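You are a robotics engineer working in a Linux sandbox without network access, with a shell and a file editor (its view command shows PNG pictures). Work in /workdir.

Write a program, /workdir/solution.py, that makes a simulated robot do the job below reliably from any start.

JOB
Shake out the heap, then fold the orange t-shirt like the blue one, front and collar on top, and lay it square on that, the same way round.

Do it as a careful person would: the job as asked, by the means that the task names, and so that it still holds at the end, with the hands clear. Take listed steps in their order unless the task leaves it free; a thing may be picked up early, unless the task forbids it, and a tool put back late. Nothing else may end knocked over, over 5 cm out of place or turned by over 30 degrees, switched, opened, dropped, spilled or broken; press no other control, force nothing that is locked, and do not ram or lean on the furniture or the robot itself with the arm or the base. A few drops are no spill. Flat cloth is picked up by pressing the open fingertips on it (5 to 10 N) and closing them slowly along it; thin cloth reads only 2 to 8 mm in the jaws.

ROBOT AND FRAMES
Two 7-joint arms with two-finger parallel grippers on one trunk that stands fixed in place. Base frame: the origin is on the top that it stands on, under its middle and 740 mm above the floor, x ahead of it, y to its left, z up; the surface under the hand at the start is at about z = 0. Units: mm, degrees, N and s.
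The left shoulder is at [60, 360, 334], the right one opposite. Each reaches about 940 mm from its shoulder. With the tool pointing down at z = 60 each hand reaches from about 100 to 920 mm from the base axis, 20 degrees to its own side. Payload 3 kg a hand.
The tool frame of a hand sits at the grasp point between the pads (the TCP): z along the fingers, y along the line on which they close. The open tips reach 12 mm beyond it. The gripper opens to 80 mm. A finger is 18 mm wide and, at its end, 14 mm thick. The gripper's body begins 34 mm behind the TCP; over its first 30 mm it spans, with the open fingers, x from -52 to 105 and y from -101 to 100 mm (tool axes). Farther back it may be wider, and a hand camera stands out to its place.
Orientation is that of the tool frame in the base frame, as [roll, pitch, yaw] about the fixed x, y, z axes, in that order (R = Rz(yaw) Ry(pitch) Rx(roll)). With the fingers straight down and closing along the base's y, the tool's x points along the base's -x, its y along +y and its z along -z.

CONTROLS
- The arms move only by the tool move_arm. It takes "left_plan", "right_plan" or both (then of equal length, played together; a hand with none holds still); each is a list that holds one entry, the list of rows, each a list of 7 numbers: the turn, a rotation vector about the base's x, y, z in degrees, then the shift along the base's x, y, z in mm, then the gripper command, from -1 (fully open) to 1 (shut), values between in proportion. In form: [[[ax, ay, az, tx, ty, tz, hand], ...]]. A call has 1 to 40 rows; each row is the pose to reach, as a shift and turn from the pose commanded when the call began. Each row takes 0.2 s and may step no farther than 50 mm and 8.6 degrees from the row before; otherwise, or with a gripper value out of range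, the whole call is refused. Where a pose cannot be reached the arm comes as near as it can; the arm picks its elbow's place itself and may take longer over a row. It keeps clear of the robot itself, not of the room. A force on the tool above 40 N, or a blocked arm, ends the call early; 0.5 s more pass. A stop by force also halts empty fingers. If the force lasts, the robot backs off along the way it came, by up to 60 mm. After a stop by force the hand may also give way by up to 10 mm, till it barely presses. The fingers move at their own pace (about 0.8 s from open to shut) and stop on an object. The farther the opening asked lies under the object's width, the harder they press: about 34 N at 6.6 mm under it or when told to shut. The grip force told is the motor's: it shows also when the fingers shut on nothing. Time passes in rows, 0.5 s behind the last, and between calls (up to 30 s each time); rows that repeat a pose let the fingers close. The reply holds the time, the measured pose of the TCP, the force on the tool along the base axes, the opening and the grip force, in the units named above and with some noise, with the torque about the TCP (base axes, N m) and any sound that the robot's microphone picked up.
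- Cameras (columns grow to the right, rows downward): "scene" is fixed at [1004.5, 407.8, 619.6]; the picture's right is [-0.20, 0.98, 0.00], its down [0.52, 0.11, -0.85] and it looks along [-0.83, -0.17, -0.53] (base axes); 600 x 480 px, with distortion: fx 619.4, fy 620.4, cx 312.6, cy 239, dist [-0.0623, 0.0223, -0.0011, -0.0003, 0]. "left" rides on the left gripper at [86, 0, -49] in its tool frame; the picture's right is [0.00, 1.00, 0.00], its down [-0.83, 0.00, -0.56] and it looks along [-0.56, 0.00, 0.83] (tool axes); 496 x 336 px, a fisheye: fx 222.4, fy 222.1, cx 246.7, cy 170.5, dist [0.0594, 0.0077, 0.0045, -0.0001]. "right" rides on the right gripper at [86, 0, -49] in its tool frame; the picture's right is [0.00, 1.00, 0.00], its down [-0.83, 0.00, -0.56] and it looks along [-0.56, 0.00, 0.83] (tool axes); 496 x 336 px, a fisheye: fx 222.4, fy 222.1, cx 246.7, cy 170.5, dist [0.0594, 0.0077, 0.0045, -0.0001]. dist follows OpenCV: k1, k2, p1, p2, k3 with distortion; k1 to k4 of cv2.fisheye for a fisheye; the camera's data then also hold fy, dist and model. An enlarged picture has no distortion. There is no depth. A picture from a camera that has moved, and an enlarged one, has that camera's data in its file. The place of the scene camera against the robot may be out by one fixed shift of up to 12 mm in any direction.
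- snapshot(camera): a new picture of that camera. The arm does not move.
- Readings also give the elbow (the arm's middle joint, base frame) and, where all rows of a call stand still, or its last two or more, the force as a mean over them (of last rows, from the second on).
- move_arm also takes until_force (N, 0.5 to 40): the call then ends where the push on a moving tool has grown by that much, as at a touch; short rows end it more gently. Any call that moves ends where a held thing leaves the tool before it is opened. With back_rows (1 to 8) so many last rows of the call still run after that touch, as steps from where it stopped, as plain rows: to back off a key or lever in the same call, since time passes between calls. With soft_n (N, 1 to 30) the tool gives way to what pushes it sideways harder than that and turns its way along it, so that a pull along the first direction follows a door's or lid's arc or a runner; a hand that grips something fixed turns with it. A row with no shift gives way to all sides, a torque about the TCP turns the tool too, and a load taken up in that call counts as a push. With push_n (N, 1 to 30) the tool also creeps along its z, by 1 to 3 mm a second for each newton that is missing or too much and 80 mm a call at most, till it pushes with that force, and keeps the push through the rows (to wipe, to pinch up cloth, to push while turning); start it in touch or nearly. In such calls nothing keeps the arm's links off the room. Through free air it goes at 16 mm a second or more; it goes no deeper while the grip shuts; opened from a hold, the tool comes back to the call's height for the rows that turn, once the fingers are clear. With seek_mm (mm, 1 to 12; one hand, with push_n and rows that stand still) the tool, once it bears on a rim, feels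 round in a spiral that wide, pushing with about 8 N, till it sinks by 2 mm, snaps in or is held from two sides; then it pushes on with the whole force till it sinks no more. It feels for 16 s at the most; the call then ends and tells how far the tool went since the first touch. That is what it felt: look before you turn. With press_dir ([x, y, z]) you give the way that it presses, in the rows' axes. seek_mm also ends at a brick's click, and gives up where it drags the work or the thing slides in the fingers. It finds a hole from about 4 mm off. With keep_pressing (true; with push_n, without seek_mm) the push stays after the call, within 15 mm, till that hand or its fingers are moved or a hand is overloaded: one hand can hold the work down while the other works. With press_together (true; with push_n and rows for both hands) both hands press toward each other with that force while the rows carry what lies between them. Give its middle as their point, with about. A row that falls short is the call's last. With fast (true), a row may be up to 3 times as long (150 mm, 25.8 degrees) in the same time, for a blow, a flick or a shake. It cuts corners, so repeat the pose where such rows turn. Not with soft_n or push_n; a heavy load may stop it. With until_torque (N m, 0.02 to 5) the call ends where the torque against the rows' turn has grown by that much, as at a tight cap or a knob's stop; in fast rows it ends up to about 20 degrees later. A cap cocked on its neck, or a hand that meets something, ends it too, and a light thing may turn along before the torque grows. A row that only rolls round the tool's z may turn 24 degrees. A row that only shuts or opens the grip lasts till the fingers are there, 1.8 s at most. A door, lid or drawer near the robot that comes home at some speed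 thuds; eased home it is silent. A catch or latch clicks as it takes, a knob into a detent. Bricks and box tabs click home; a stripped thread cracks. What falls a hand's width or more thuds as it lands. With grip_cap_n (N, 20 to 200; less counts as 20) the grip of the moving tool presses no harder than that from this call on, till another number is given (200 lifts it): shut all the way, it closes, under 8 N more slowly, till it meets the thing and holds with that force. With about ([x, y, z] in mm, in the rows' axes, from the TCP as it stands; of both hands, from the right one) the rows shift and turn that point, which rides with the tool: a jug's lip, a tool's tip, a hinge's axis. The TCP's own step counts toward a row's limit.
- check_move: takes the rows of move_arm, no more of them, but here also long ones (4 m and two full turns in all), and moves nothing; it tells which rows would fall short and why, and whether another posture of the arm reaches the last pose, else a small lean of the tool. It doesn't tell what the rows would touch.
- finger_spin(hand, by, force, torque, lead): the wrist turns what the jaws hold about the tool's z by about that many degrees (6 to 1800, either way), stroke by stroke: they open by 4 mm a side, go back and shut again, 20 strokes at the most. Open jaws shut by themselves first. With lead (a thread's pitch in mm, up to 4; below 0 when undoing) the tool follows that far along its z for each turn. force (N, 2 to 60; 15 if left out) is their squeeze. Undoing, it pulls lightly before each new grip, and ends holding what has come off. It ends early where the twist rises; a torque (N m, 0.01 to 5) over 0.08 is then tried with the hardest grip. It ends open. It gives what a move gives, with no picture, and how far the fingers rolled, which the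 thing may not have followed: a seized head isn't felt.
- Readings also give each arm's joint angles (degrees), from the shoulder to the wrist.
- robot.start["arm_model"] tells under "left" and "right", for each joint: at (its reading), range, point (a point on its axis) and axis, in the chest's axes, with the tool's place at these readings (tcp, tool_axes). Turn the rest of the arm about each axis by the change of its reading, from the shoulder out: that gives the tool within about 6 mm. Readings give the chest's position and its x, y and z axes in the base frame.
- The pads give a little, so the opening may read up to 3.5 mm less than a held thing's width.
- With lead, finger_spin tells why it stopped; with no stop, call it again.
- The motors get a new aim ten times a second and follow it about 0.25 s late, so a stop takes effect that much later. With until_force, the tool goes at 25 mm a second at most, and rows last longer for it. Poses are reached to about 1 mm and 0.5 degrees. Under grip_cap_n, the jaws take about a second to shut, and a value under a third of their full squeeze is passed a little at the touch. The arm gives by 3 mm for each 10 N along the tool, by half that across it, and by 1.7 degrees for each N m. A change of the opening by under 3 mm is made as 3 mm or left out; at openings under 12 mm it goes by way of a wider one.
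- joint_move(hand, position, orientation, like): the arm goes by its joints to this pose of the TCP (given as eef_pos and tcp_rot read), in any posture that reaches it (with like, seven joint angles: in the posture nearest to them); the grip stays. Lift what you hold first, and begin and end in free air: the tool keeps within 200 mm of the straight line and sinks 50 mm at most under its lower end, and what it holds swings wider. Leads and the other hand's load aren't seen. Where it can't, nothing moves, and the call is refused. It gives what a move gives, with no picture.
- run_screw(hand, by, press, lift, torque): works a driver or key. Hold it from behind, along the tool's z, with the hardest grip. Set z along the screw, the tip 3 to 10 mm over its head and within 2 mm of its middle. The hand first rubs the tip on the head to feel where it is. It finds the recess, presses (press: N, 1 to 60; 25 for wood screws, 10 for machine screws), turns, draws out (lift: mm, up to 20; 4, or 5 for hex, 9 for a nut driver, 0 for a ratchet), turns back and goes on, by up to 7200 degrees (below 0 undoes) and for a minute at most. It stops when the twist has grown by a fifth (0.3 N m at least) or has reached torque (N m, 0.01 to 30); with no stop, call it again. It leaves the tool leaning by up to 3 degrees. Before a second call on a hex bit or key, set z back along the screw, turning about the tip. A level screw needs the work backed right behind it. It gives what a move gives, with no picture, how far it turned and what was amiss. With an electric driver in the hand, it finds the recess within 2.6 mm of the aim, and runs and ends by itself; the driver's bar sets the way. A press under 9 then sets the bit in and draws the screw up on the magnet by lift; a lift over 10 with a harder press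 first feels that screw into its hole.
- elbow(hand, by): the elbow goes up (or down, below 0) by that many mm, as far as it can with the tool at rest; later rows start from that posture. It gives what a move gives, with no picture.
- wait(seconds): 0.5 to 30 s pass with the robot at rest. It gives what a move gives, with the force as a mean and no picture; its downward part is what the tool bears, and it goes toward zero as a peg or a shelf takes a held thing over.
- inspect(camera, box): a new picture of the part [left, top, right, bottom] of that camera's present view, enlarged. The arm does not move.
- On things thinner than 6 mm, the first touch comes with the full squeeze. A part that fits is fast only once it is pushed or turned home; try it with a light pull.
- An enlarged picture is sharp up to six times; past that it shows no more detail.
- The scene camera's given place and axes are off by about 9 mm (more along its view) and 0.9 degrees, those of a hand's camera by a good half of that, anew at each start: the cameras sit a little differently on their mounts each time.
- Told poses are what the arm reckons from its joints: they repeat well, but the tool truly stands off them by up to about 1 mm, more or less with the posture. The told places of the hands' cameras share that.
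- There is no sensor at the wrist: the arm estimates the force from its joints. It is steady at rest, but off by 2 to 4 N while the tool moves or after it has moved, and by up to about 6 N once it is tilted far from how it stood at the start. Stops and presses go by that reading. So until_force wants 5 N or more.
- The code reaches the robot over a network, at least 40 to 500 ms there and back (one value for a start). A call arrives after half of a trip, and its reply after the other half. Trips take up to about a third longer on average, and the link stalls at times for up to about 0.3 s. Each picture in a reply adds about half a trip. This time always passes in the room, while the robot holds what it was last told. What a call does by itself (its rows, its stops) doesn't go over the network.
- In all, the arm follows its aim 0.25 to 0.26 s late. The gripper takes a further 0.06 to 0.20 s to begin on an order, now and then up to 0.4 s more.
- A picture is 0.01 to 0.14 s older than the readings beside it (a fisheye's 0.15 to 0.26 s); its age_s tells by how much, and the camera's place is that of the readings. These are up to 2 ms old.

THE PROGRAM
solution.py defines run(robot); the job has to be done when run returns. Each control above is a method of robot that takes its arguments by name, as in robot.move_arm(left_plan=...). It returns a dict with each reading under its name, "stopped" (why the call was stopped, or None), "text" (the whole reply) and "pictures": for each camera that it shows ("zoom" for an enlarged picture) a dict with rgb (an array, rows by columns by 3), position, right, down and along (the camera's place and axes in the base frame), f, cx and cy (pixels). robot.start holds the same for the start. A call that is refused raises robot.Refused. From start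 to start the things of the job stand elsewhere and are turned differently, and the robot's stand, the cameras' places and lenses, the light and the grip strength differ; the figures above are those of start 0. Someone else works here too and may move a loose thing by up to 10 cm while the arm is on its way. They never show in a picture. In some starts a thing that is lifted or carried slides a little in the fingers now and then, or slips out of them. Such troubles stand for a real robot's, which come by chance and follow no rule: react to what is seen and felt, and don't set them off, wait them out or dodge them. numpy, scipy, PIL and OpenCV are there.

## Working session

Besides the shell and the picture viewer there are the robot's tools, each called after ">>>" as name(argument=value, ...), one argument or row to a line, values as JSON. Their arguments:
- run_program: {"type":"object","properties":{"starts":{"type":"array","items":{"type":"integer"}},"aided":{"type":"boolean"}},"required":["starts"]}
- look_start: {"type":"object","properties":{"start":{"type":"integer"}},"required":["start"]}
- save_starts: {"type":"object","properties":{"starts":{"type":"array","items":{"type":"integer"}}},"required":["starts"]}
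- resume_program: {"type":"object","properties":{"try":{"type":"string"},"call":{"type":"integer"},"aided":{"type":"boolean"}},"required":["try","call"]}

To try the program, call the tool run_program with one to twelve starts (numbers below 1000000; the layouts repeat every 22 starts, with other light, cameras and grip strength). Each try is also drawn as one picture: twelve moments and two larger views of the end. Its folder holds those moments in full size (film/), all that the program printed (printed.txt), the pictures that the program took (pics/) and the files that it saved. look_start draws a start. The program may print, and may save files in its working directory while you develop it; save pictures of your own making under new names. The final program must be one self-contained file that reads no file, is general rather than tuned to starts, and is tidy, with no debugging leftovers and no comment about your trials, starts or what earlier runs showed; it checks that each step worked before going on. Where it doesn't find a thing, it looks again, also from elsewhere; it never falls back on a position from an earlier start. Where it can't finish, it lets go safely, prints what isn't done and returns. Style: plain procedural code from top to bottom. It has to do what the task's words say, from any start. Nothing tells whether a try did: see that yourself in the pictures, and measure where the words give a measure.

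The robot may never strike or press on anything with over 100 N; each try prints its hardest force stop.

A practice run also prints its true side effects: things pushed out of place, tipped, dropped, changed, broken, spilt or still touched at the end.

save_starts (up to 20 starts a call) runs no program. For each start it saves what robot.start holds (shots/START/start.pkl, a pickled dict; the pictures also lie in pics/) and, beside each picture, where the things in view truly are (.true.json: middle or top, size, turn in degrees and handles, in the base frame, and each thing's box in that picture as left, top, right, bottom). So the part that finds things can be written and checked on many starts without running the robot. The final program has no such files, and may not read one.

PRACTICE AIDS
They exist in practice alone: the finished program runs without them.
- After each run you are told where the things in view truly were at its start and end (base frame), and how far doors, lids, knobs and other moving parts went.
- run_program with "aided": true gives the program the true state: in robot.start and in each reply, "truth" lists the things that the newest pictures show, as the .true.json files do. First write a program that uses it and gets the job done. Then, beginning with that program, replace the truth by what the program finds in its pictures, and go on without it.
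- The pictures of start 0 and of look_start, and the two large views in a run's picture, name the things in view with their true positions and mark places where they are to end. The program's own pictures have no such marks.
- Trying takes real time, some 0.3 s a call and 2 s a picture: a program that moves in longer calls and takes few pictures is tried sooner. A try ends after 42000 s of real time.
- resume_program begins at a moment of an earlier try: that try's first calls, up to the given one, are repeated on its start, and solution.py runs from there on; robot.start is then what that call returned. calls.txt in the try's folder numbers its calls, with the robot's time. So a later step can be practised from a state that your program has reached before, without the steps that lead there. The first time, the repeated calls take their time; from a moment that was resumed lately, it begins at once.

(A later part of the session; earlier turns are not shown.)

```bash
cd /workdir && cat dev/parts/1_*.py dev/parts/2_*.py
```

```text
"""Shakes out the orange t-shirt, folds it like the blue one and lays it square on that.

The shirt is shaken and passed from tip to tip till it hangs by its sleeves, and is then laid face down by its hem.
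Its sides are folded across the back and its hem up to the collar. Both hands take it by that fold and lay it on the
pile, front and collar on top. A pile that is in the way, or out of one hand's reach, is slid aside for the work and
back afterwards. Every step is chosen from a new picture; a shirt that does not lie neatly is shaken out again.

Places on the table are complex numbers, x + iy in mm. A frame is a pair (origin, direction).
A pose of a hand is [x, y, z, yaw, lean x, lean y, opening]: at yaw 0 the fingers close along y with
the camera on the robot's side, and the wrist leans by so many degrees toward x and y.
"""
import itertools

import cv2
import numpy as np
from scipy.optimize import least_squares
from scipy.spatial import ConvexHull
from scipy.spatial.transform import Rotation

HANDS = ("left", "right")
OTHER = {"left": "right", "right": "left"}
SIDE = {"left": 1, "right": -1}
SHOULDER = {"left": 60 + 360j, "right": 60 - 360j}
SHOULDER_Z, UPPER_ARM, FOREARM = 334, 327, 393
CAMERA = np.array([86.0, 0, -49])
PARK = {h: np.array([460, 570 * SIDE[h], 340, -50 * SIDE[h], 0, 0, 80.0]) for h in HANDS}
# Balls (x, y, z, radius) that enclose a hand, in its tool frame, and the trunk, in the base frame.
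HAND_BALLS = np.array([[0, y, -68, 36] for y in (-70, -35, 0, 35, 70)]
                      + [[0, 0, z, r] for z, r in ((-120, 50), (-165, 52), (-207, 58), (-245, 52))]
                      + [[86, 0, -52, 27], [0, 30, -15, 20], [0, -30, -15, 20]], float)
TRUNK_BALLS = np.array([[0, 0, z, 55 if z < 160 else 25] for z in range(30, 800, 55)], float)
# The lowest points of a shut hand, and the way in which they move as it opens.
UNDERSIDE = np.array([[0, -14, 12], [0, 14, 12], [100, 0, -34]] + [[x, y, -36] for x in (-25, 25) for y in (-90, -45, 45, 90)])
JAWS = np.sign(UNDERSIDE) * [0, 1, 0] * (UNDERSIDE[:, 2:] > 0)
# At this height of the tool its fingertips press on thin cloth but just miss the bare table.
PINCH_Z = 13.4

# Half outlines: the real part runs toward the collar, the imaginary part to the side.
TOP = [-13, -1 + 46j, -27 + 100j, -42 + 140j, -58 + 170j]
SLEEVE = [-100 + 218j, -170 + 185j, -168 + 146j]
HEM = [0, 143j, -70 + 143j]
FOLDED = [87, 94 + 43j, 64 + 84j, -84 + 77j, -95]
COLLAR = np.array([70 - 50j, 55 - 39j, 44 - 25j, 38, 44 + 25j, 55 + 39j, 70 + 50j])
# The folded shirt's box, from its middle toward the collar, the left, the fold and the right.
FOLDED_BOX = np.array([100, 90, 100, 90])
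# How far from the shirt's middle line its chest and its hem are folded and its last fold is held.
FOLD_LINE, HEM_LINE, GRIP_ASIDE = 85, 79, 69
# How far below the shirt's top its last fold, its print and its chest lie.
HALF, PRINT = 187, 137
CHEST = np.arange(-50, -151, -10)
# How far the shirt hangs down from one tip, from two tips and from its hem.
TIP_DROP, TIPS_DROP, HEM_DROP = 420, 305, 362
# How far apart the hands hold two tips at most and the hem, and how far they like to draw back with the hem.
TIPS_SPAN, HEM_SPAN, HEM_ROOM = 355, 256, 400
# What it costs, in mm of that way, to lay the neck on the pile and to move the pile.
PILE_COST, SLIDE_COST = 50, 50
# At what height the pile is first looked for, and how near to its place, in mm and degrees, is near enough.
PILE_GUESS, PILE_SLACK, PILE_SKEW = 30, 22, 16
# The directions that are tried for a grip, and the outward rolls that are tried for two hands close together.
GRIP_ANGLES = 90 + np.arange(-120, 121, 15)
ROLLS = np.array(list(itertools.product((2, 6, 10, 13, 16), repeat=2))).T
# After how many seconds a folded shirt is no longer shaken out again, and the work is given up.
LAST_START, TIME_LIMIT = 1200, 1800

CELL = 2.5
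GRID = np.arange(-100, 950, CELL)[:, None] + 1j * np.arange(-850, 850, CELL)

now = {}
scene = {}


# ---------------------------------------------------------------- plane geometry

def unit(v):
    return v / (np.abs(v) + 1e-9)


def heading(degrees):
    return np.exp(1j * np.radians(degrees))


def pair_angle(v):
    """Direction of v in degrees, counted so that 90 (from the right hand to the left) is the middle."""
    return (np.angle(v, deg=True) + 90) % 360 - 90


def over(x):
    return np.maximum(x, 0)


def place(frame, local):
    return frame[0] + frame[1] * local


def local(frame, p):
    return (p - frame[0]) / frame[1]


def in_space(p, z):
    return np.stack(np.broadcast_arrays(np.real(p), np.imag(p), z), -1)


def flat(xy):
    return xy[..., 0] + 1j * xy[..., 1]


def length(v):
    return np.linalg.norm(v, axis=-1, keepdims=True) + 1e-9


def mirrored(half):
    """The whole outline, from the end of one half round to the end of the other."""
    half = np.array(half, complex)
    return np.r_[half[half.imag > 0][::-1].conj(), half]


def convex_sides(corners):
    sides = ConvexHull(np.c_[corners.real, corners.imag]).equations
    return flat(sides), -sides[:, 2]


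def outside(sides, p):
    """How far p lies outside a convex shape (below 0: inside)."""
    return ((np.asarray(p)[..., None] * sides[0].conj()).real - sides[1]).max(-1)


def off_pile(p):
    return outside(convex_sides(place(scene["pile"], mirrored(FOLDED))), p)


def height(p, slope=45):
    """Height of what cloth at p lies on; beside the pile it slopes down to the table."""
    return scene["pile_top"] * np.clip(1 - off_pile(p) / slope, 0, 1)


# ---------------------------------------------------------------- the arms

def pose(p, z, yaw, lean=0, opening=0):
    return np.stack(np.broadcast_arrays(np.real(p), np.imag(p), z, yaw, np.real(lean), np.imag(lean), opening), -1) * 1.0


def lean_of(poses):
    return flat(poses[..., 4:])


def leaning(lean):
    return Rotation.from_rotvec(in_space(1j * lean, 0).reshape(-1, 3), degrees=True)


def tool_axes(poses):
    """The tool's x, y and z as rows."""
    yaw = heading(poses[..., 3])
    upright = np.stack([in_space(-yaw, 0), in_space(1j * yaw, 0), in_space(0 * yaw, -1)], -2)
    return upright @ leaning(lean_of(poses)).inv().as_matrix().reshape(upright.shape)


def turn_of(poses):
    return Rotation.from_matrix(tool_axes(poses).swapaxes(-1, -2))


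def across(v, axis):
    v = v - (v * axis).sum(-1, keepdims=True) * axis
    return v / length(v)


def wrist(h, poses):
    """The wrist's middle and the flange, as seen from the shoulder."""
    slant = heading(abs(lean_of(poses)))
    up = in_space(unit(lean_of(poses)) * slant.imag, slant.real)
    flange = poses[..., :3] + 210 * up - in_space(SHOULDER[h], SHOULDER_Z)
    return flange - 88 * across(flange, up), flange


def elbow(middle):
    """Where the elbow stands over an arm whose wrist has this middle."""
    reach = length(middle)
    along = (UPPER_ARM**2 + reach**2 - FOREARM**2) / (2 * reach)
    return middle / reach * along + across(np.eye(3)[2], middle / reach) * np.sqrt(over(UPPER_ARM**2 - along**2))


def leaned(h, poses):
    """The poses, leaning just enough to keep the wrist in easy reach and off the trunk, and the elbow off a wall behind.

    Near the table the jaws are not tilted any farther.
    """
    tried = np.repeat(poses[..., None, :], 28, -2)
    radial, yaw, free = flat(tried) - SHOULDER[h], heading(tried[..., 3]), 1.5 * over(tried[..., 2] - 20)
    near = np.hypot(abs(radial), tried[..., 2] + 210 - SHOULDER_Z) < 620
    lean = lean_of(tried) + np.arange(0, 56, 2) * np.where(near, unit(unit(radial) + 2), -unit(radial))
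    asked, lean = lean_of(tried) / yaw, lean / yaw
    roll = np.clip(lean.real, np.minimum(asked.real, -12 - free), np.maximum(asked.real, 24 + free))
    lean = roll + 1j * np.clip(lean.imag, np.minimum(asked.imag, -free), np.maximum(asked.imag, free))
    tried[..., 4], tried[..., 5] = (lean * yaw).real, (lean * yaw).imag
    middle, flange = wrist(h, tried)
    strain = over(228 - length(middle)[..., 0]) + over(length(middle)[..., 0] - 690) + over(265 - abs(flat(flange)))
    strain += over(-(flat(elbow(middle)) / unit(flat(middle))).real - 68) + over(190 - abs(flat(middle) + SHOULDER[h]))
    return np.take_along_axis(tried, strain.round().argmin(-1)[..., None, None], -2)[..., 0, :]


def arm_balls(h, poses):
    w = wrist(h, poses)[0]
    bend = elbow(w)
    links = [bend + (w - bend) * k for k in np.linspace(0, 1, 6)] + [bend * k for k in (0, 0.35, 0.7)]
    links += [0 * w - [0, 0, down] for down in (90, 180, 270)] + [w + in_space(-60j * SIDE[h] * unit(flat(w)), 0)]
    centres = np.concatenate([poses[..., None, :3] + HAND_BALLS[:, :3] @ tool_axes(poses),
                              np.stack(links, -2) + in_space(SHOULDER[h], SHOULDER_Z)], -2)
    return centres, np.r_[HAND_BALLS[:, 3], 84, 84, 80, 76, 70, 66, [70] * 3, 80, 80, 90, 78]


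def clearance(a, b):
    apart = np.linalg.norm(a[0][..., :, None, :] - b[0][..., None, :, :], axis=-1)
    return (apart - a[1][:, None] - b[1]).min((-1, -2))


def shut_hands():
    return [h for h in HANDS if now[h][6] == 0]


def room(poses, others=None, mind_pile=True):
    """The least margin, in mm, of these poses to the arms' limits, the trunk, the pile and each other.

    Unless others tells where it is, a hand without poses is taken to hold still if shut, else to park.
    """
    others = others or {**PARK, **{h: now[h] for h in shut_hands()}}
    poses = {h: leaned(h, p) for h, p in poses.items()}
    balls = {h: arm_balls(h, poses.get(h, others[h])) for h in HANDS}
    margins = [clearance(balls["left"], balls["right"])]
    for h, p in poses.items():
        middle, flange = wrist(h, p)
        reach = length(middle)[..., 0]
        twist = SIDE[h] * (np.angle(flat(flange), deg=True) - p[..., 3]) - 45
        margins += [2 * (reach - 214), 2 * (706 - reach), 3 * (155 - abs(twist)), abs(flat(middle) + SHOULDER[h]) - 170,
                    abs(flat(flange) + SHOULDER[h] - SHOULDER[OTHER[h]]) - 195,
                    clearance((balls[h][0], np.minimum(balls[h][1], 62)), (TRUNK_BALLS[:, :3], TRUNK_BALLS[:, 3])) - 8]
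        if mind_pile and "pile" in scene:
            low = p[..., None, :3] + (UNDERSIDE + JAWS * p[..., None, 6:] / 2) @ tool_axes(p)
            margins.append(8 * (low[..., 2] - height(flat(low), 18) + 2).min(-1))
    return np.min(np.broadcast_arrays(*margins), 0)


def yaw_for(h, p, direction):
    """The yaw of this direction, counted from the middle of what the hand can turn to at p."""
    middle = np.angle(p - SHOULDER[h], deg=True) - 45 * SIDE[h]
    return middle + np.angle(direction / heading(middle), deg=True)


def take_bearings(hands):
    """Takes the measured poses as those from which the next rows are counted."""
    for h in hands:
        side, _, fingers = Rotation.from_euler("xyz", now["reply"][h + "_tcp_rot"], degrees=True).as_matrix().T
        lean = -unit(flat(fingers)) * np.degrees(np.arctan2(abs(flat(fingers)), -fingers[2]))
        yaw = yaw_for(h, flat(now["reply"][h + "_eef_pos"] - 210 * fingers), -flat(leaning(-lean).apply(side)[0]))
        opening = min(now["reply"][h + "_opening"], 80)
        now[h] = np.r_[now["reply"][h + "_eef_pos"], yaw, lean.real, lean.imag, opening * (opening > 20)]


def rows_through(ways, speed):
    """Rows from the present poses through the waypoints, in steps of at most speed mm."""
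    stops = {h: np.vstack([now[h], leaned(h, np.array(way, ndmin=2))]) for h, way in ways.items()}
    legs = np.array([np.diff(s, axis=0) for s in stops.values()])
    need = np.maximum(length(legs[..., :3]) / speed, length(legs[..., 3:6]) / (speed / 6))
    counts = np.ceil(need.max(0)[:, 0]).astype(int)
    rows = {}
    for h, s in stops.items():
        rows[h] = np.vstack([np.linspace(a, b, n + 1)[1:] for a, b, n in zip(s, s[1:], counts)])
        rows[h][:, 6] = np.repeat(s[1:, 6], counts)
    return rows


def go(ways, speed=45, may_stop=False, anyway=False, **options):
    """Moves the hands through their waypoints; raises RuntimeError where that does not come off."""
    rows = rows_through(rows_through(ways, speed), speed * 1.08)
    if not anyway and room(rows, now).min() < min(-8, room({h: now[h] for h in rows}, now) - 2):
        raise RuntimeError("no room for the move")
    for first in range(0, len(next(iter(rows.values()))), 40):
        plans = {}
        for h in rows:
            part = rows[h][first:first + 40]
            turns = (turn_of(part) * turn_of(now[h]).inv()).as_rotvec(degrees=True)
            plans[h + "_plan"] = [np.c_[turns, part[:, :3] - now[h][:3], 1 - part[:, 6] / 40].tolist()]
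        now["reply"] = reply = now["robot"].move_arm(**plans, **options, fast=speed > 45)
        now.update({h: rows[h][:first + 40][-1] for h in rows})
        if reply["stopped"] or any(length(now[h][:3] - reply[h + "_eef_pos"]) > 12 for h in rows):
            take_bearings(rows)
            if not may_stop:
                raise RuntimeError(reply["stopped"] or "a hand fell short")


def arc(h, start, goal):
    """Waypoints that lead round the arm's own shoulder, well above the table."""
    way = np.linspace(start, goal, 4 + int(length((goal - start)[:4])[0] / 60))
    ends = flat(way[[0, -1]]) - SHOULDER[h]
    p = SHOULDER[h] + np.linspace(*abs(ends), len(way)) * np.exp(1j * np.linspace(*np.angle(ends), len(way)))
    return np.vstack([pose(p, np.maximum(way[:, 2], 150), way[:, 3], lean_of(way), goal[6])[1:-1], goal])


def swing(h, goal):
    """Takes an empty hand to this pose by its joints, with the elbow straight above the arm."""
    w, flange = wrist(h, goal)
    reach, bearing = length(w)[0], np.angle(flat(flange), deg=True)
    raised = np.degrees(np.arcsin(w[2] / reach) + np.arccos((UPPER_ARM**2 + reach**2 - FOREARM**2) / (2 * UPPER_ARM * reach)))
    bend = 206.7 - np.degrees(np.arccos((UPPER_ARM**2 + FOREARM**2 - reach**2) / (2 * UPPER_ARM * FOREARM)))
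    joints = np.array([-SIDE[h] * bearing, 75.4 - raised, 0, bend, 0, 104.6 + raised - bend, SIDE[h] * (goal[3] - bearing)])
    try:
        now["reply"] = now["robot"].joint_move(hand=h, position=goal[:3].tolist(), like=joints.tolist(),
                                               orientation=turn_of(goal).as_euler("xyz", degrees=True).tolist())
    except now["robot"].Refused:
        return go({h: arc(h, now[h], goal)}, 100)
    take_bearings([h])
    if length(now[h][:3] - goal[:3]) > 12:
        raise RuntimeError(now["reply"]["stopped"] or "a hand fell short")


def travel(goals):
    """Takes the empty hands to these poses, in an order that keeps them apart. An empty hand with none parks."""
    def merit(order):
        places, least = dict(now), 25
        for h, goal in order:
            least = min(least, room({h: arc(h, places[h], goal)}, places).min())
            places[h] = goal
        return least - 3 * len(order)

    moves = [(h, leaned(h, goals.get(h, PARK[h]))) for h in HANDS if h not in shut_hands()]
    moves = sorted(((h, goal) for h, goal in moves if length((goal - now[h])[:6]) > 8), key=lambda m: m[0] in goals)
    orders = [moves, moves[::-1]]
    orders += [[(h, PARK[h]) for h, _ in order[-count:]] + order for order in orders for count in (1, 2)]
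    for h, goal in max(orders, key=merit):
        swing(h, goal)
```

```bash
cd /workdir && cat dev/parts/5_*.py; sed -n '/^def pushing_left/,/^def recover/p' dev/parts_070/4_*.py; sed -n '/^def advance/,/^def run/p' dev/parts_070/6_*.py
```

```text
# ---------------------------------------------------------------- shaking out

def shake_and_lay(ways):
    """Lifts the held shirt, shakes it and lays its free end out flat; the hands keep their hold."""
    scene["lay"] = None, None
    travel({})
    lift({h: way[0] for h, way in ways.items()}, 90)
    go({h: way[[2, 1] * 3 + [0] * 5] for h, way in ways.items()}, 135)
    go({h: way[3:-1] for h, way in ways.items()})
    scene["shirt"] = np.mean([flat(way[4:]) for way in ways.values()])
    check_hold(ways)


def lay_in_line(h):
    """Lays the shirt that hangs from this hand in a line, with its lowest tip toward the other hand."""
    end, away, laid = spots(np.arange(160, 401, 20), SIDE[h] * np.arange(20, 261, 20),
                            -90 * SIDE[h] + np.arange(-45, 46, 7.5), 270)
    frame = (end + away * laid, away)
    cost = crowding(frame, [100 + 70j, -300 + 70j]) / 2 + 2 * awkward(OTHER[h], place(frame, 66)) + awkward(h, end) / 2
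    cost += abs(frame[0] - 280 + 50j * SIDE[h]) / 3
    k, ways = best_lay([h], frame, laid, cost, TIP_DROP)
    shake_and_lay(ways)
    return part_of(frame, k)


def toward_trunk(lengths, aside):
    """Candidates for a lay with both hands that ends before the trunk: frames, lengths and costs."""
    end, away, laid = spots(np.arange(110, 321, 15), np.arange(-aside, aside + 1, 15), np.arange(-45, 46, 7.5), lengths)
    return (end + away * laid, away), laid, lengths.max() - laid + 0.15 * pair_cost((end, away), 130j)


def look_ahead(lay):
    """What the two hands that hold the shirt see of its laid end, each on its side; the strip between is filled in."""
    q, hand = local(lay, GRID), local(lay, flat(now["left"]))
    grid = place(lay, q.real + 1j * np.where(q.imag > 0, 1, -1) * np.maximum(abs(q.imag), 45))
    left, right = (from_above(corrected(p), height(grid) + 4, grid) for p in snap(HANDS))
    colours = np.where(q.imag[..., None] * hand.imag > 0, left, right)
    colours[q.real < hand.real + 25] = np.nan
    return find_shirt(colours)


def lay_by_tips(span):
    """Lays out what hangs below the two held tips; gives the frame of that and what the hands see of it."""
    frame, laid, cost = toward_trunk(np.array([120, 135, 150]), 90)
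    cost += crowding(frame, [28, 28 + 150j, -90 + 170j, -190 + 170j]) + pair_cost(frame, -30 + 128j)
    cost += 2 * abs(np.angle(frame[1], deg=True)) + abs(frame[0].imag) / 2
    k, ways = best_lay(HANDS, frame, laid, cost, TIPS_DROP, span)
    shake_and_lay(ways)
    return part_of(frame, k), look_ahead(part_of(frame, k))


def lay_way(frame, size=190, span=2 * GRIP_ASIDE, rolls=None):
    """The two hands' way that lays the folded shirt of this length on a pile in this frame, collar first.

    Where one wrist has to lean toward the collar to reach, both do. That holds the cloth back, so they stop short.
    """
    origin, direction = np.asarray(frame[0])[..., None], np.asarray(frame[1])[..., None]
    share = np.array([1, 1, 1, 0.5, 0, 0])
    along = size * (share - 0.5) + [42, 42, -8, 14, 35, 18]
    z = scene["pile_top"] + size * share + [33, -7, -27, 16, 64, 50]
    ways = holding(HANDS, origin + direction * along, z, pair_angle(direction / 1j), span + 3, rolls)
    ways = {h: way + pose(0, 0, 0, -direction * np.array([0, 0, 0, 3, 8, 10])) for h, way in ways.items()}
    tilt = np.max([(lean_of(leaned(h, way) - way) / direction).real for h, way in ways.items()], 0)
    return {h: way + pose(tilt * direction, 0, 0, 0.85 * tilt * direction) for h, way in ways.items()}


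def remoteness(pile):
    """How hard it is for the hands to reach the far end of a pile in this frame."""
    return sum(over(abs(place(pile, -75 - 70j * SIDE[h]) - SHOULDER[h]) - 790) ** 2 / 20 for h in HANDS)


def plan_hem_lay():
    """The best lay by the hem (its frame, its length and the hands' way), and where it needs the pile.

    The shirt lies either clear of the pile or with its neck on the pile's middle.
    The cost tells how well the hands will then get at sleeves, hem, waist and pile.
    """
    frame, laid, cost = toward_trunk(np.arange(HEM_ROOM - 45, HEM_ROOM + 1, 15), 180)
    half, pile = [-55, 8 + 72j, -35 + 195j, -85 + 220j, -170 + 195j, -250 + 145j], scene["pile"]
    cost += pair_cost(frame, -160 + 62j) + pair_cost(frame, -40 + 62j) - 0.4 * (HEM_ROOM - laid)
    cost += sum(4 * over(315 - abs(place(frame, -328 + 62j * SIDE[h]) - SHOULDER[h])) for h in HANDS)
    for sleeve in (-102 + 170j, -102 - 170j):
        cost += np.minimum(*(awkward(h, place(frame, sleeve)) for h in HANDS))
    beside = crowding(frame, half) + 1.3 * over(35 - off_pile(frame[0])) + remoteness(pile)
    beside += 20 * over(3 - room(lay_way(pile)).min())
    turned = -heading(np.clip(np.angle(-pile[1], deg=True), -40, 40))
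    slide = abs(place(frame, 15) - pile[0])
    upon = crowding(frame, half, False) + PILE_COST + remoteness((place(frame, 15), turned))
    upon += slide / 2 + 3 * over(300 * abs(turned - pile[1]) - slide - 80)
    upon += (slide > PILE_SLACK) * (SLIDE_COST + 10 * over(outside(scene["table"], place(frame, 15)) + 90))
    best = np.argsort(cost + np.minimum(beside, upon))[:400]
    frame, on_pile = (frame[0][best], frame[1][best]), (upon < beside)[best]
    grips = holding(HANDS, place(frame, -332 + 12 * on_pile), 0, pair_angle(1j * frame[1]), 2 * GRIP_ASIDE)
    cost = (cost + np.minimum(beside, upon))[best] + 12 * over(6 - pinch_room(grips, 28, frame[1]))
    cost += on_pile * 10 * over(10 - room(lay_way((place(frame, 15), turned))).min(-1))
    k, ways = best_lay(HANDS, frame, laid[best], cost, HEM_DROP + scene["pile_top"] * on_pile, HEM_SPAN, 220)
    return (part_of(frame, k), laid[best][k], ways), (place(frame, 15)[k], turned) if on_pile[k] else pile


def lay_by_hem(grips, inward, lay, laid, ways):
    """Takes the hem's corners and lays the whole shirt out with its collar away from the robot."""
    pinch(grips, 28, inward)
    shake_and_lay(ways)
    taut = HEM_DROP - 22 - 0.7 * height(place(lay, -35), 5)
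    back = min(laid - 12, taut)
    ends = holding(HANDS, place(lay, -np.array([back, laid])), 30, pair_angle(1j * lay[1]), HEM_SPAN)
    for h, (end, last) in ends.items():
        lean = lean_of(leaned(h, last))
        ends[h] = pose(flat(end), 20 + 0.42 * abs(lean), end[3], lean)
    go(ends)
    let_go(HANDS, -lay[1], 24, min(laid - 12 - back, 48))
    scene["lay"] = "by the hem", lay


def best_grip(h, spot, inward):
    """A grip for this spot, across the inward direction if there is room for that, and its margin."""
    grips = holding([h], spot, 0, GRIP_ANGLES)
    spare = pinch_room(grips, 40)
    k = np.argmax(np.minimum(spare, 20) - abs(GRIP_ANGLES - 90) / 30 + 5 * abs((heading(GRIP_ANGLES) / inward).real))
    return {h: grips[h][k]}, spare[k]


def take(hands, spot, inward):
    """Pinches this spot with the first of these hands that has room; gives that hand."""
    for h in hands:
        grip, spare = best_grip(h, spot, inward)
        if spare > 0:
            pinch(grip, 40)
            return h
    raise RuntimeError("the shirt is out of reach")


def just_inside(shirt, tip):
    """A spot on the cloth just inside this point of its outline, and the direction that leads there."""
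    inward = unit(GRID[shirt["mask"] & (abs(GRID - tip) < 45)].mean() - tip)
    return tip + 24 * inward, inward


def outermost(shirt, frame, around, outward, within):
    """The outline's outermost point near this place of the frame."""
    points = local(frame, shirt["edge"][0])
    return shirt["edge"][0][np.argmax((points / outward).real - 100 * over(abs(points - around) - within))]


def best_fit(shirt, model, directions):
    frame = fits(shirt["edge"], model, directions, 1)[0]
    return matched(shirt["edge"], model, frame).mean(), frame


def face_up(shirt, around):
    return np.sum(abs(shirt["print"] - around) < 70) * CELL**2 > 600


def edge_along(shirt, frame, start, direction):
    """How far the cloth reaches from a point of the frame in this direction."""
    steps = np.arange(0, 400.0)
    on_cloth = value_at(shirt["mask"], place(frame, start + direction * steps))
    return steps[on_cloth.argmin()]


def pair_grips(shirt, frame, asides, inset):
    """Grips for both hands at these places across the frame, just inside the far edge, and their inward direction."""
    left, right = (place(frame, 1j * s - 70 - inset + edge_along(shirt, frame, 1j * s - 70, 1)) for s in asides)
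    return holding(HANDS, (left + right) / 2, 0, pair_angle(left - right), abs(left - right)), 1j * unit(left - right)


def hem_fit(shirt, lay):
    return best_fit(shirt, pattern(HEM), lay[1] * heading(np.arange(-36, 37, 3)))


def flat_hem(shirt, lay):
    """The grips for the hem's corners and their inward direction, if the hem lies flat there; else None."""
    share, frame = hem_fit(shirt, lay)
    if share < 0.78 or area(shirt["mask"]) < 46500:
        return None
    asides = [side * (np.clip(edge_along(shirt, frame, -24, 1j * side), 125, 160) - 18) for side in (1, -1)]
    grips, inward = pair_grips(shirt, frame, asides, 32)
    return (grips, inward) if pinch_room(grips, 28, inward) > -3 else None


def nearest_first(spot):
    return sorted(HANDS, key=lambda h: awkward(h, spot) + abs(spot - SHOULDER[h]) / 20)


def take_tip(shirt):
    """Takes the shirt by the outermost point of its outline that is a sound place to pinch."""
    points, normals = shirt["edge"]
    inside = points - 24 * normals
    unsound = over(outside(scene["table"], points) + 30) + 3 * over(40 - abs(off_pile(inside) - 5))
    unsound += np.minimum(*(awkward(h, inside) for h in HANDS))
    spot, inward = just_inside(shirt, points[np.argmax(abs(points - shirt["middle"]) - unsound + luck(40, len(points)))])
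    take(nearest_first(spot), spot, inward)


def take_sleeve(shirt, frame, crosswise):
    """Takes the shirt that lies in this frame by a sleeve. Taken crosswise, it will come to lie the other side up."""
    choices = []
    for h in HANDS:
        side = 1j * SIDE[h] * (-1 if crosswise else 1)
        spot, inward = just_inside(shirt, outermost(shirt, frame, -120 + 185 * side, side, 70))
        choices.append((min(best_grip(h, spot, inward)[1], 20) + abs(local(frame, spot).imag) / 5, h, spot, inward))
    _, h, spot, inward = max(choices, key=lambda c: c[0])
    take([h], spot, inward)


def pass_on(h):
    """Lays out the shirt that hangs from this hand and takes its lowest tip. If both then hold a tip, goes on with both."""
    line = lay_in_line(h)
    shirt = glance(line[0])
    if shirt is None:
        raise RuntimeError("the shirt is out of sight")
    tip = outermost(shirt, line, -80, 1, 220)
    spot, inward = just_inside(shirt, tip)
    if local(line, tip).real > -15 and best_grip(OTHER[h], spot, inward)[1] > 0:
        return spread(take([OTHER[h]], spot, inward))
    set_down([h])
    take(nearest_first(spot), spot, inward)


def spread(newest):
    """Trades the two held tips for the corners that hang lowest, till the hem lies flat before the hands."""
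    span = TIPS_SPAN
    for trades in range(4):
        lay, shirt = lay_by_tips(span)
        if shirt is None:
            break
        if hem_fit(shirt, lay)[0] > 0.75:
            set_down(HANDS)
            return scene.update(lay=("by two tips", lay))
        points = local(lay, shirt["edge"][0])
        blunt = value_at(cv2.filter2D(shirt["mask"].astype("f4"), -1, disc(60) / disc(60).sum()), shirt["edge"][0])
        corner = np.argmax(points.real + 0.3 * abs(points.imag) - 9 * over(-105 - points.real) - 200 * blunt)
        h = HANDS[int(points[corner].imag < 0)]
        spot, inward = just_inside(shirt, shirt["edge"][0][corner])
        if trades == 3 or best_grip(h, spot, inward)[1] <= 0:
            break
        set_down([h])
        newest = take([h], spot, inward)
        between = np.hypot(TIPS_DROP + points[corner].real - 24, span / 2 + abs(points[corner].imag))
        span = np.clip(between - 30, 200, TIPS_SPAN)
    set_down([OTHER[newest]])


def pushing_left(pile, goal):
    """About how far the pile has yet to be pushed, square to its sides. A push from close by an arm counts for more."""
    miss = local(pile, goal[0])
    legs = np.array([miss.real, 1j * miss.imag]) * pile[1]
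    cramped = np.minimum(*(abs(goal[0] - 150 * unit(legs) - s) for s in SHOULDER.values())) < 270
    return abs(legs) @ (1 + 3 * cramped) + 5 * over(abs(np.angle(goal[1] / pile[1], deg=True)) - 10)


def push_pile(goal):
    """Slides the pile toward this frame by one push of open fingers, low against a side. False if it is there already.

    The hand leans back, so that only its fingertips touch, and steers the pile along an arc.
    """
    pile, loaded, choices = scene["pile"], scene["lay"][0] == "folded", []
    miss, askew = local(pile, goal[0]), np.angle(goal[1] / pile[1], deg=True)
    if abs(miss) <= PILE_SLACK and abs(askew) <= PILE_SKEW:
        return False
    share, z = np.r_[0, 0, 0, np.linspace(0, 1, 4)], np.array([140, 40, 20, 20, 20, 20, 20])
    postures = (1, 22, 0), (1, 34, 5), (1, 46 + 9j, 50), (1, 46 - 9j, 50), (-1, 14, 10 + 30 * loaded)
    for ahead, steer, h, (facing, lean, cost) in itertools.product(1j ** np.arange(4), (0, -7, 7, -14, 14), HANDS, postures):
        far = max((miss / ahead).real / np.ceil(abs(miss) / 210 + 0.01), min(4 * (abs(askew) - 10), 80), 25)
        turn = share * np.clip(askew + steer, -far / 5, far / 5)
        middle, back = place(pile, ahead * far * share * heading(turn / 2)), -ahead * pile[1] * heading(turn)
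        after = middle[-1], pile[1] * heading(turn[-1])
        gain = pushing_left(pile, goal) - pushing_left(after, goal)
        if gain <= 0 and abs(askew) <= PILE_SKEW:
            continue
        yaw = yaw_for(h, pile[0] + 120 * back[0], facing * back[0]) + turn
        behind = 103 + 9 * abs(ahead.real) + np.array([35, 25, 25, 0, 0, 0, 0])
        way = pose(middle + back * behind, z + abs(lean.imag) / 2, yaw, lean * back, 80 - 3 * abs(lean.imag))
        spare = min(room({h: way}, mind_pile=False).min(), 25)
        cost += awkward(h, flat(way) + 6 * lean_of(way)).max() / 3 + abs(pile[0] - SHOULDER[h]) / 100 + abs(steer)
        cost += (0.5 + 3 * loaded) * abs(lean_of(leaned(h, way) - way))[1:].max()
        cost += 2 * over(outside(scene["table"], middle[-1]) + 85) - (0.6 + 120 / far) * gain + luck(15)
        if spare > -12:
            choices.append((spare - 5 * over(-spare) - cost, h, way, after, back[-1]))
    if not choices:
        raise RuntimeError("no room to push the pile")
    _, h, way, after, back = max(choices, key=lambda c: c[0])
    travel({h: way[0]})
    scene.setdefault("home", pile)
    go({h: way[1]}, anyway=True)
    go({h: way[2:]}, 12, may_stop=True, anyway=True)
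    scene["pile"], stopped = (after[0] + flat(now[h] - way[-1]), after[1]), now["reply"]["stopped"]
    go({h: now[h] + pose(back * np.array([25, 45]), np.array([0, 120]), 0)}, anyway=True)
    if loaded:
        scene["shirt"] = scene["pile"][0]
    else:
        follow_pile([view_of(scene["pile"][0])])
    if stopped:
        raise RuntimeError(stopped)
    return True


def recover(keep_hold):
def advance():
    """Does the next step: with the shirt in a hand, or else after a look at it. True once no step is left to do."""
    if shut_hands():
        return pass_on(shut_hands()[0])
    shirt = look() if scene["shirt"] is not None else None
    if shirt is None:
        scene["shirt"] = survey(now["dice"].uniform(-12, 12) if "camera_error" in scene else 0)
        return False
    how, frame = scene["lay"] if scene["hitches"] < 3 or scene["lay"][0] == "folded" else (None, None)
    if how == "by two tips" and (grips := flat_hem(shirt, frame)):
        plan, needed = plan_hem_lay()
        if not push_pile(needed):
            lay_by_hem(*grips, *plan)
        return False
    if how == "by the hem":
        frame, lies_flat = top_of(shirt, frame)
        wrong_side = face_up(shirt, place(frame, -PRINT))
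        if wrong_side or not lies_flat:
            return take_sleeve(shirt, frame, wrong_side)
        how = "face down"
        scene.update(lay=(how, frame), folds=0, corners=0)
    if how == "face down" and fold(shirt, frame):
        return False
    if how == "folded" and keep_folded(shirt, frame):
        return not push_pile(scene.get("home", scene["pile"]))
    scene["faults"] = ["it is not folded"]
    needed = plan_hem_lay()[1]
    way_clear = off_pile(shirt["edge"][0] - np.linspace(0, needed[0] - scene["pile"][0], 8)[:, None]).min() > 15
    if scene["hitches"] or not way_clear or not push_pile(needed):
        take_tip(shirt, abs(shirt["edge"][0] - shirt["middle"]))
    return False


def run(robot):
```

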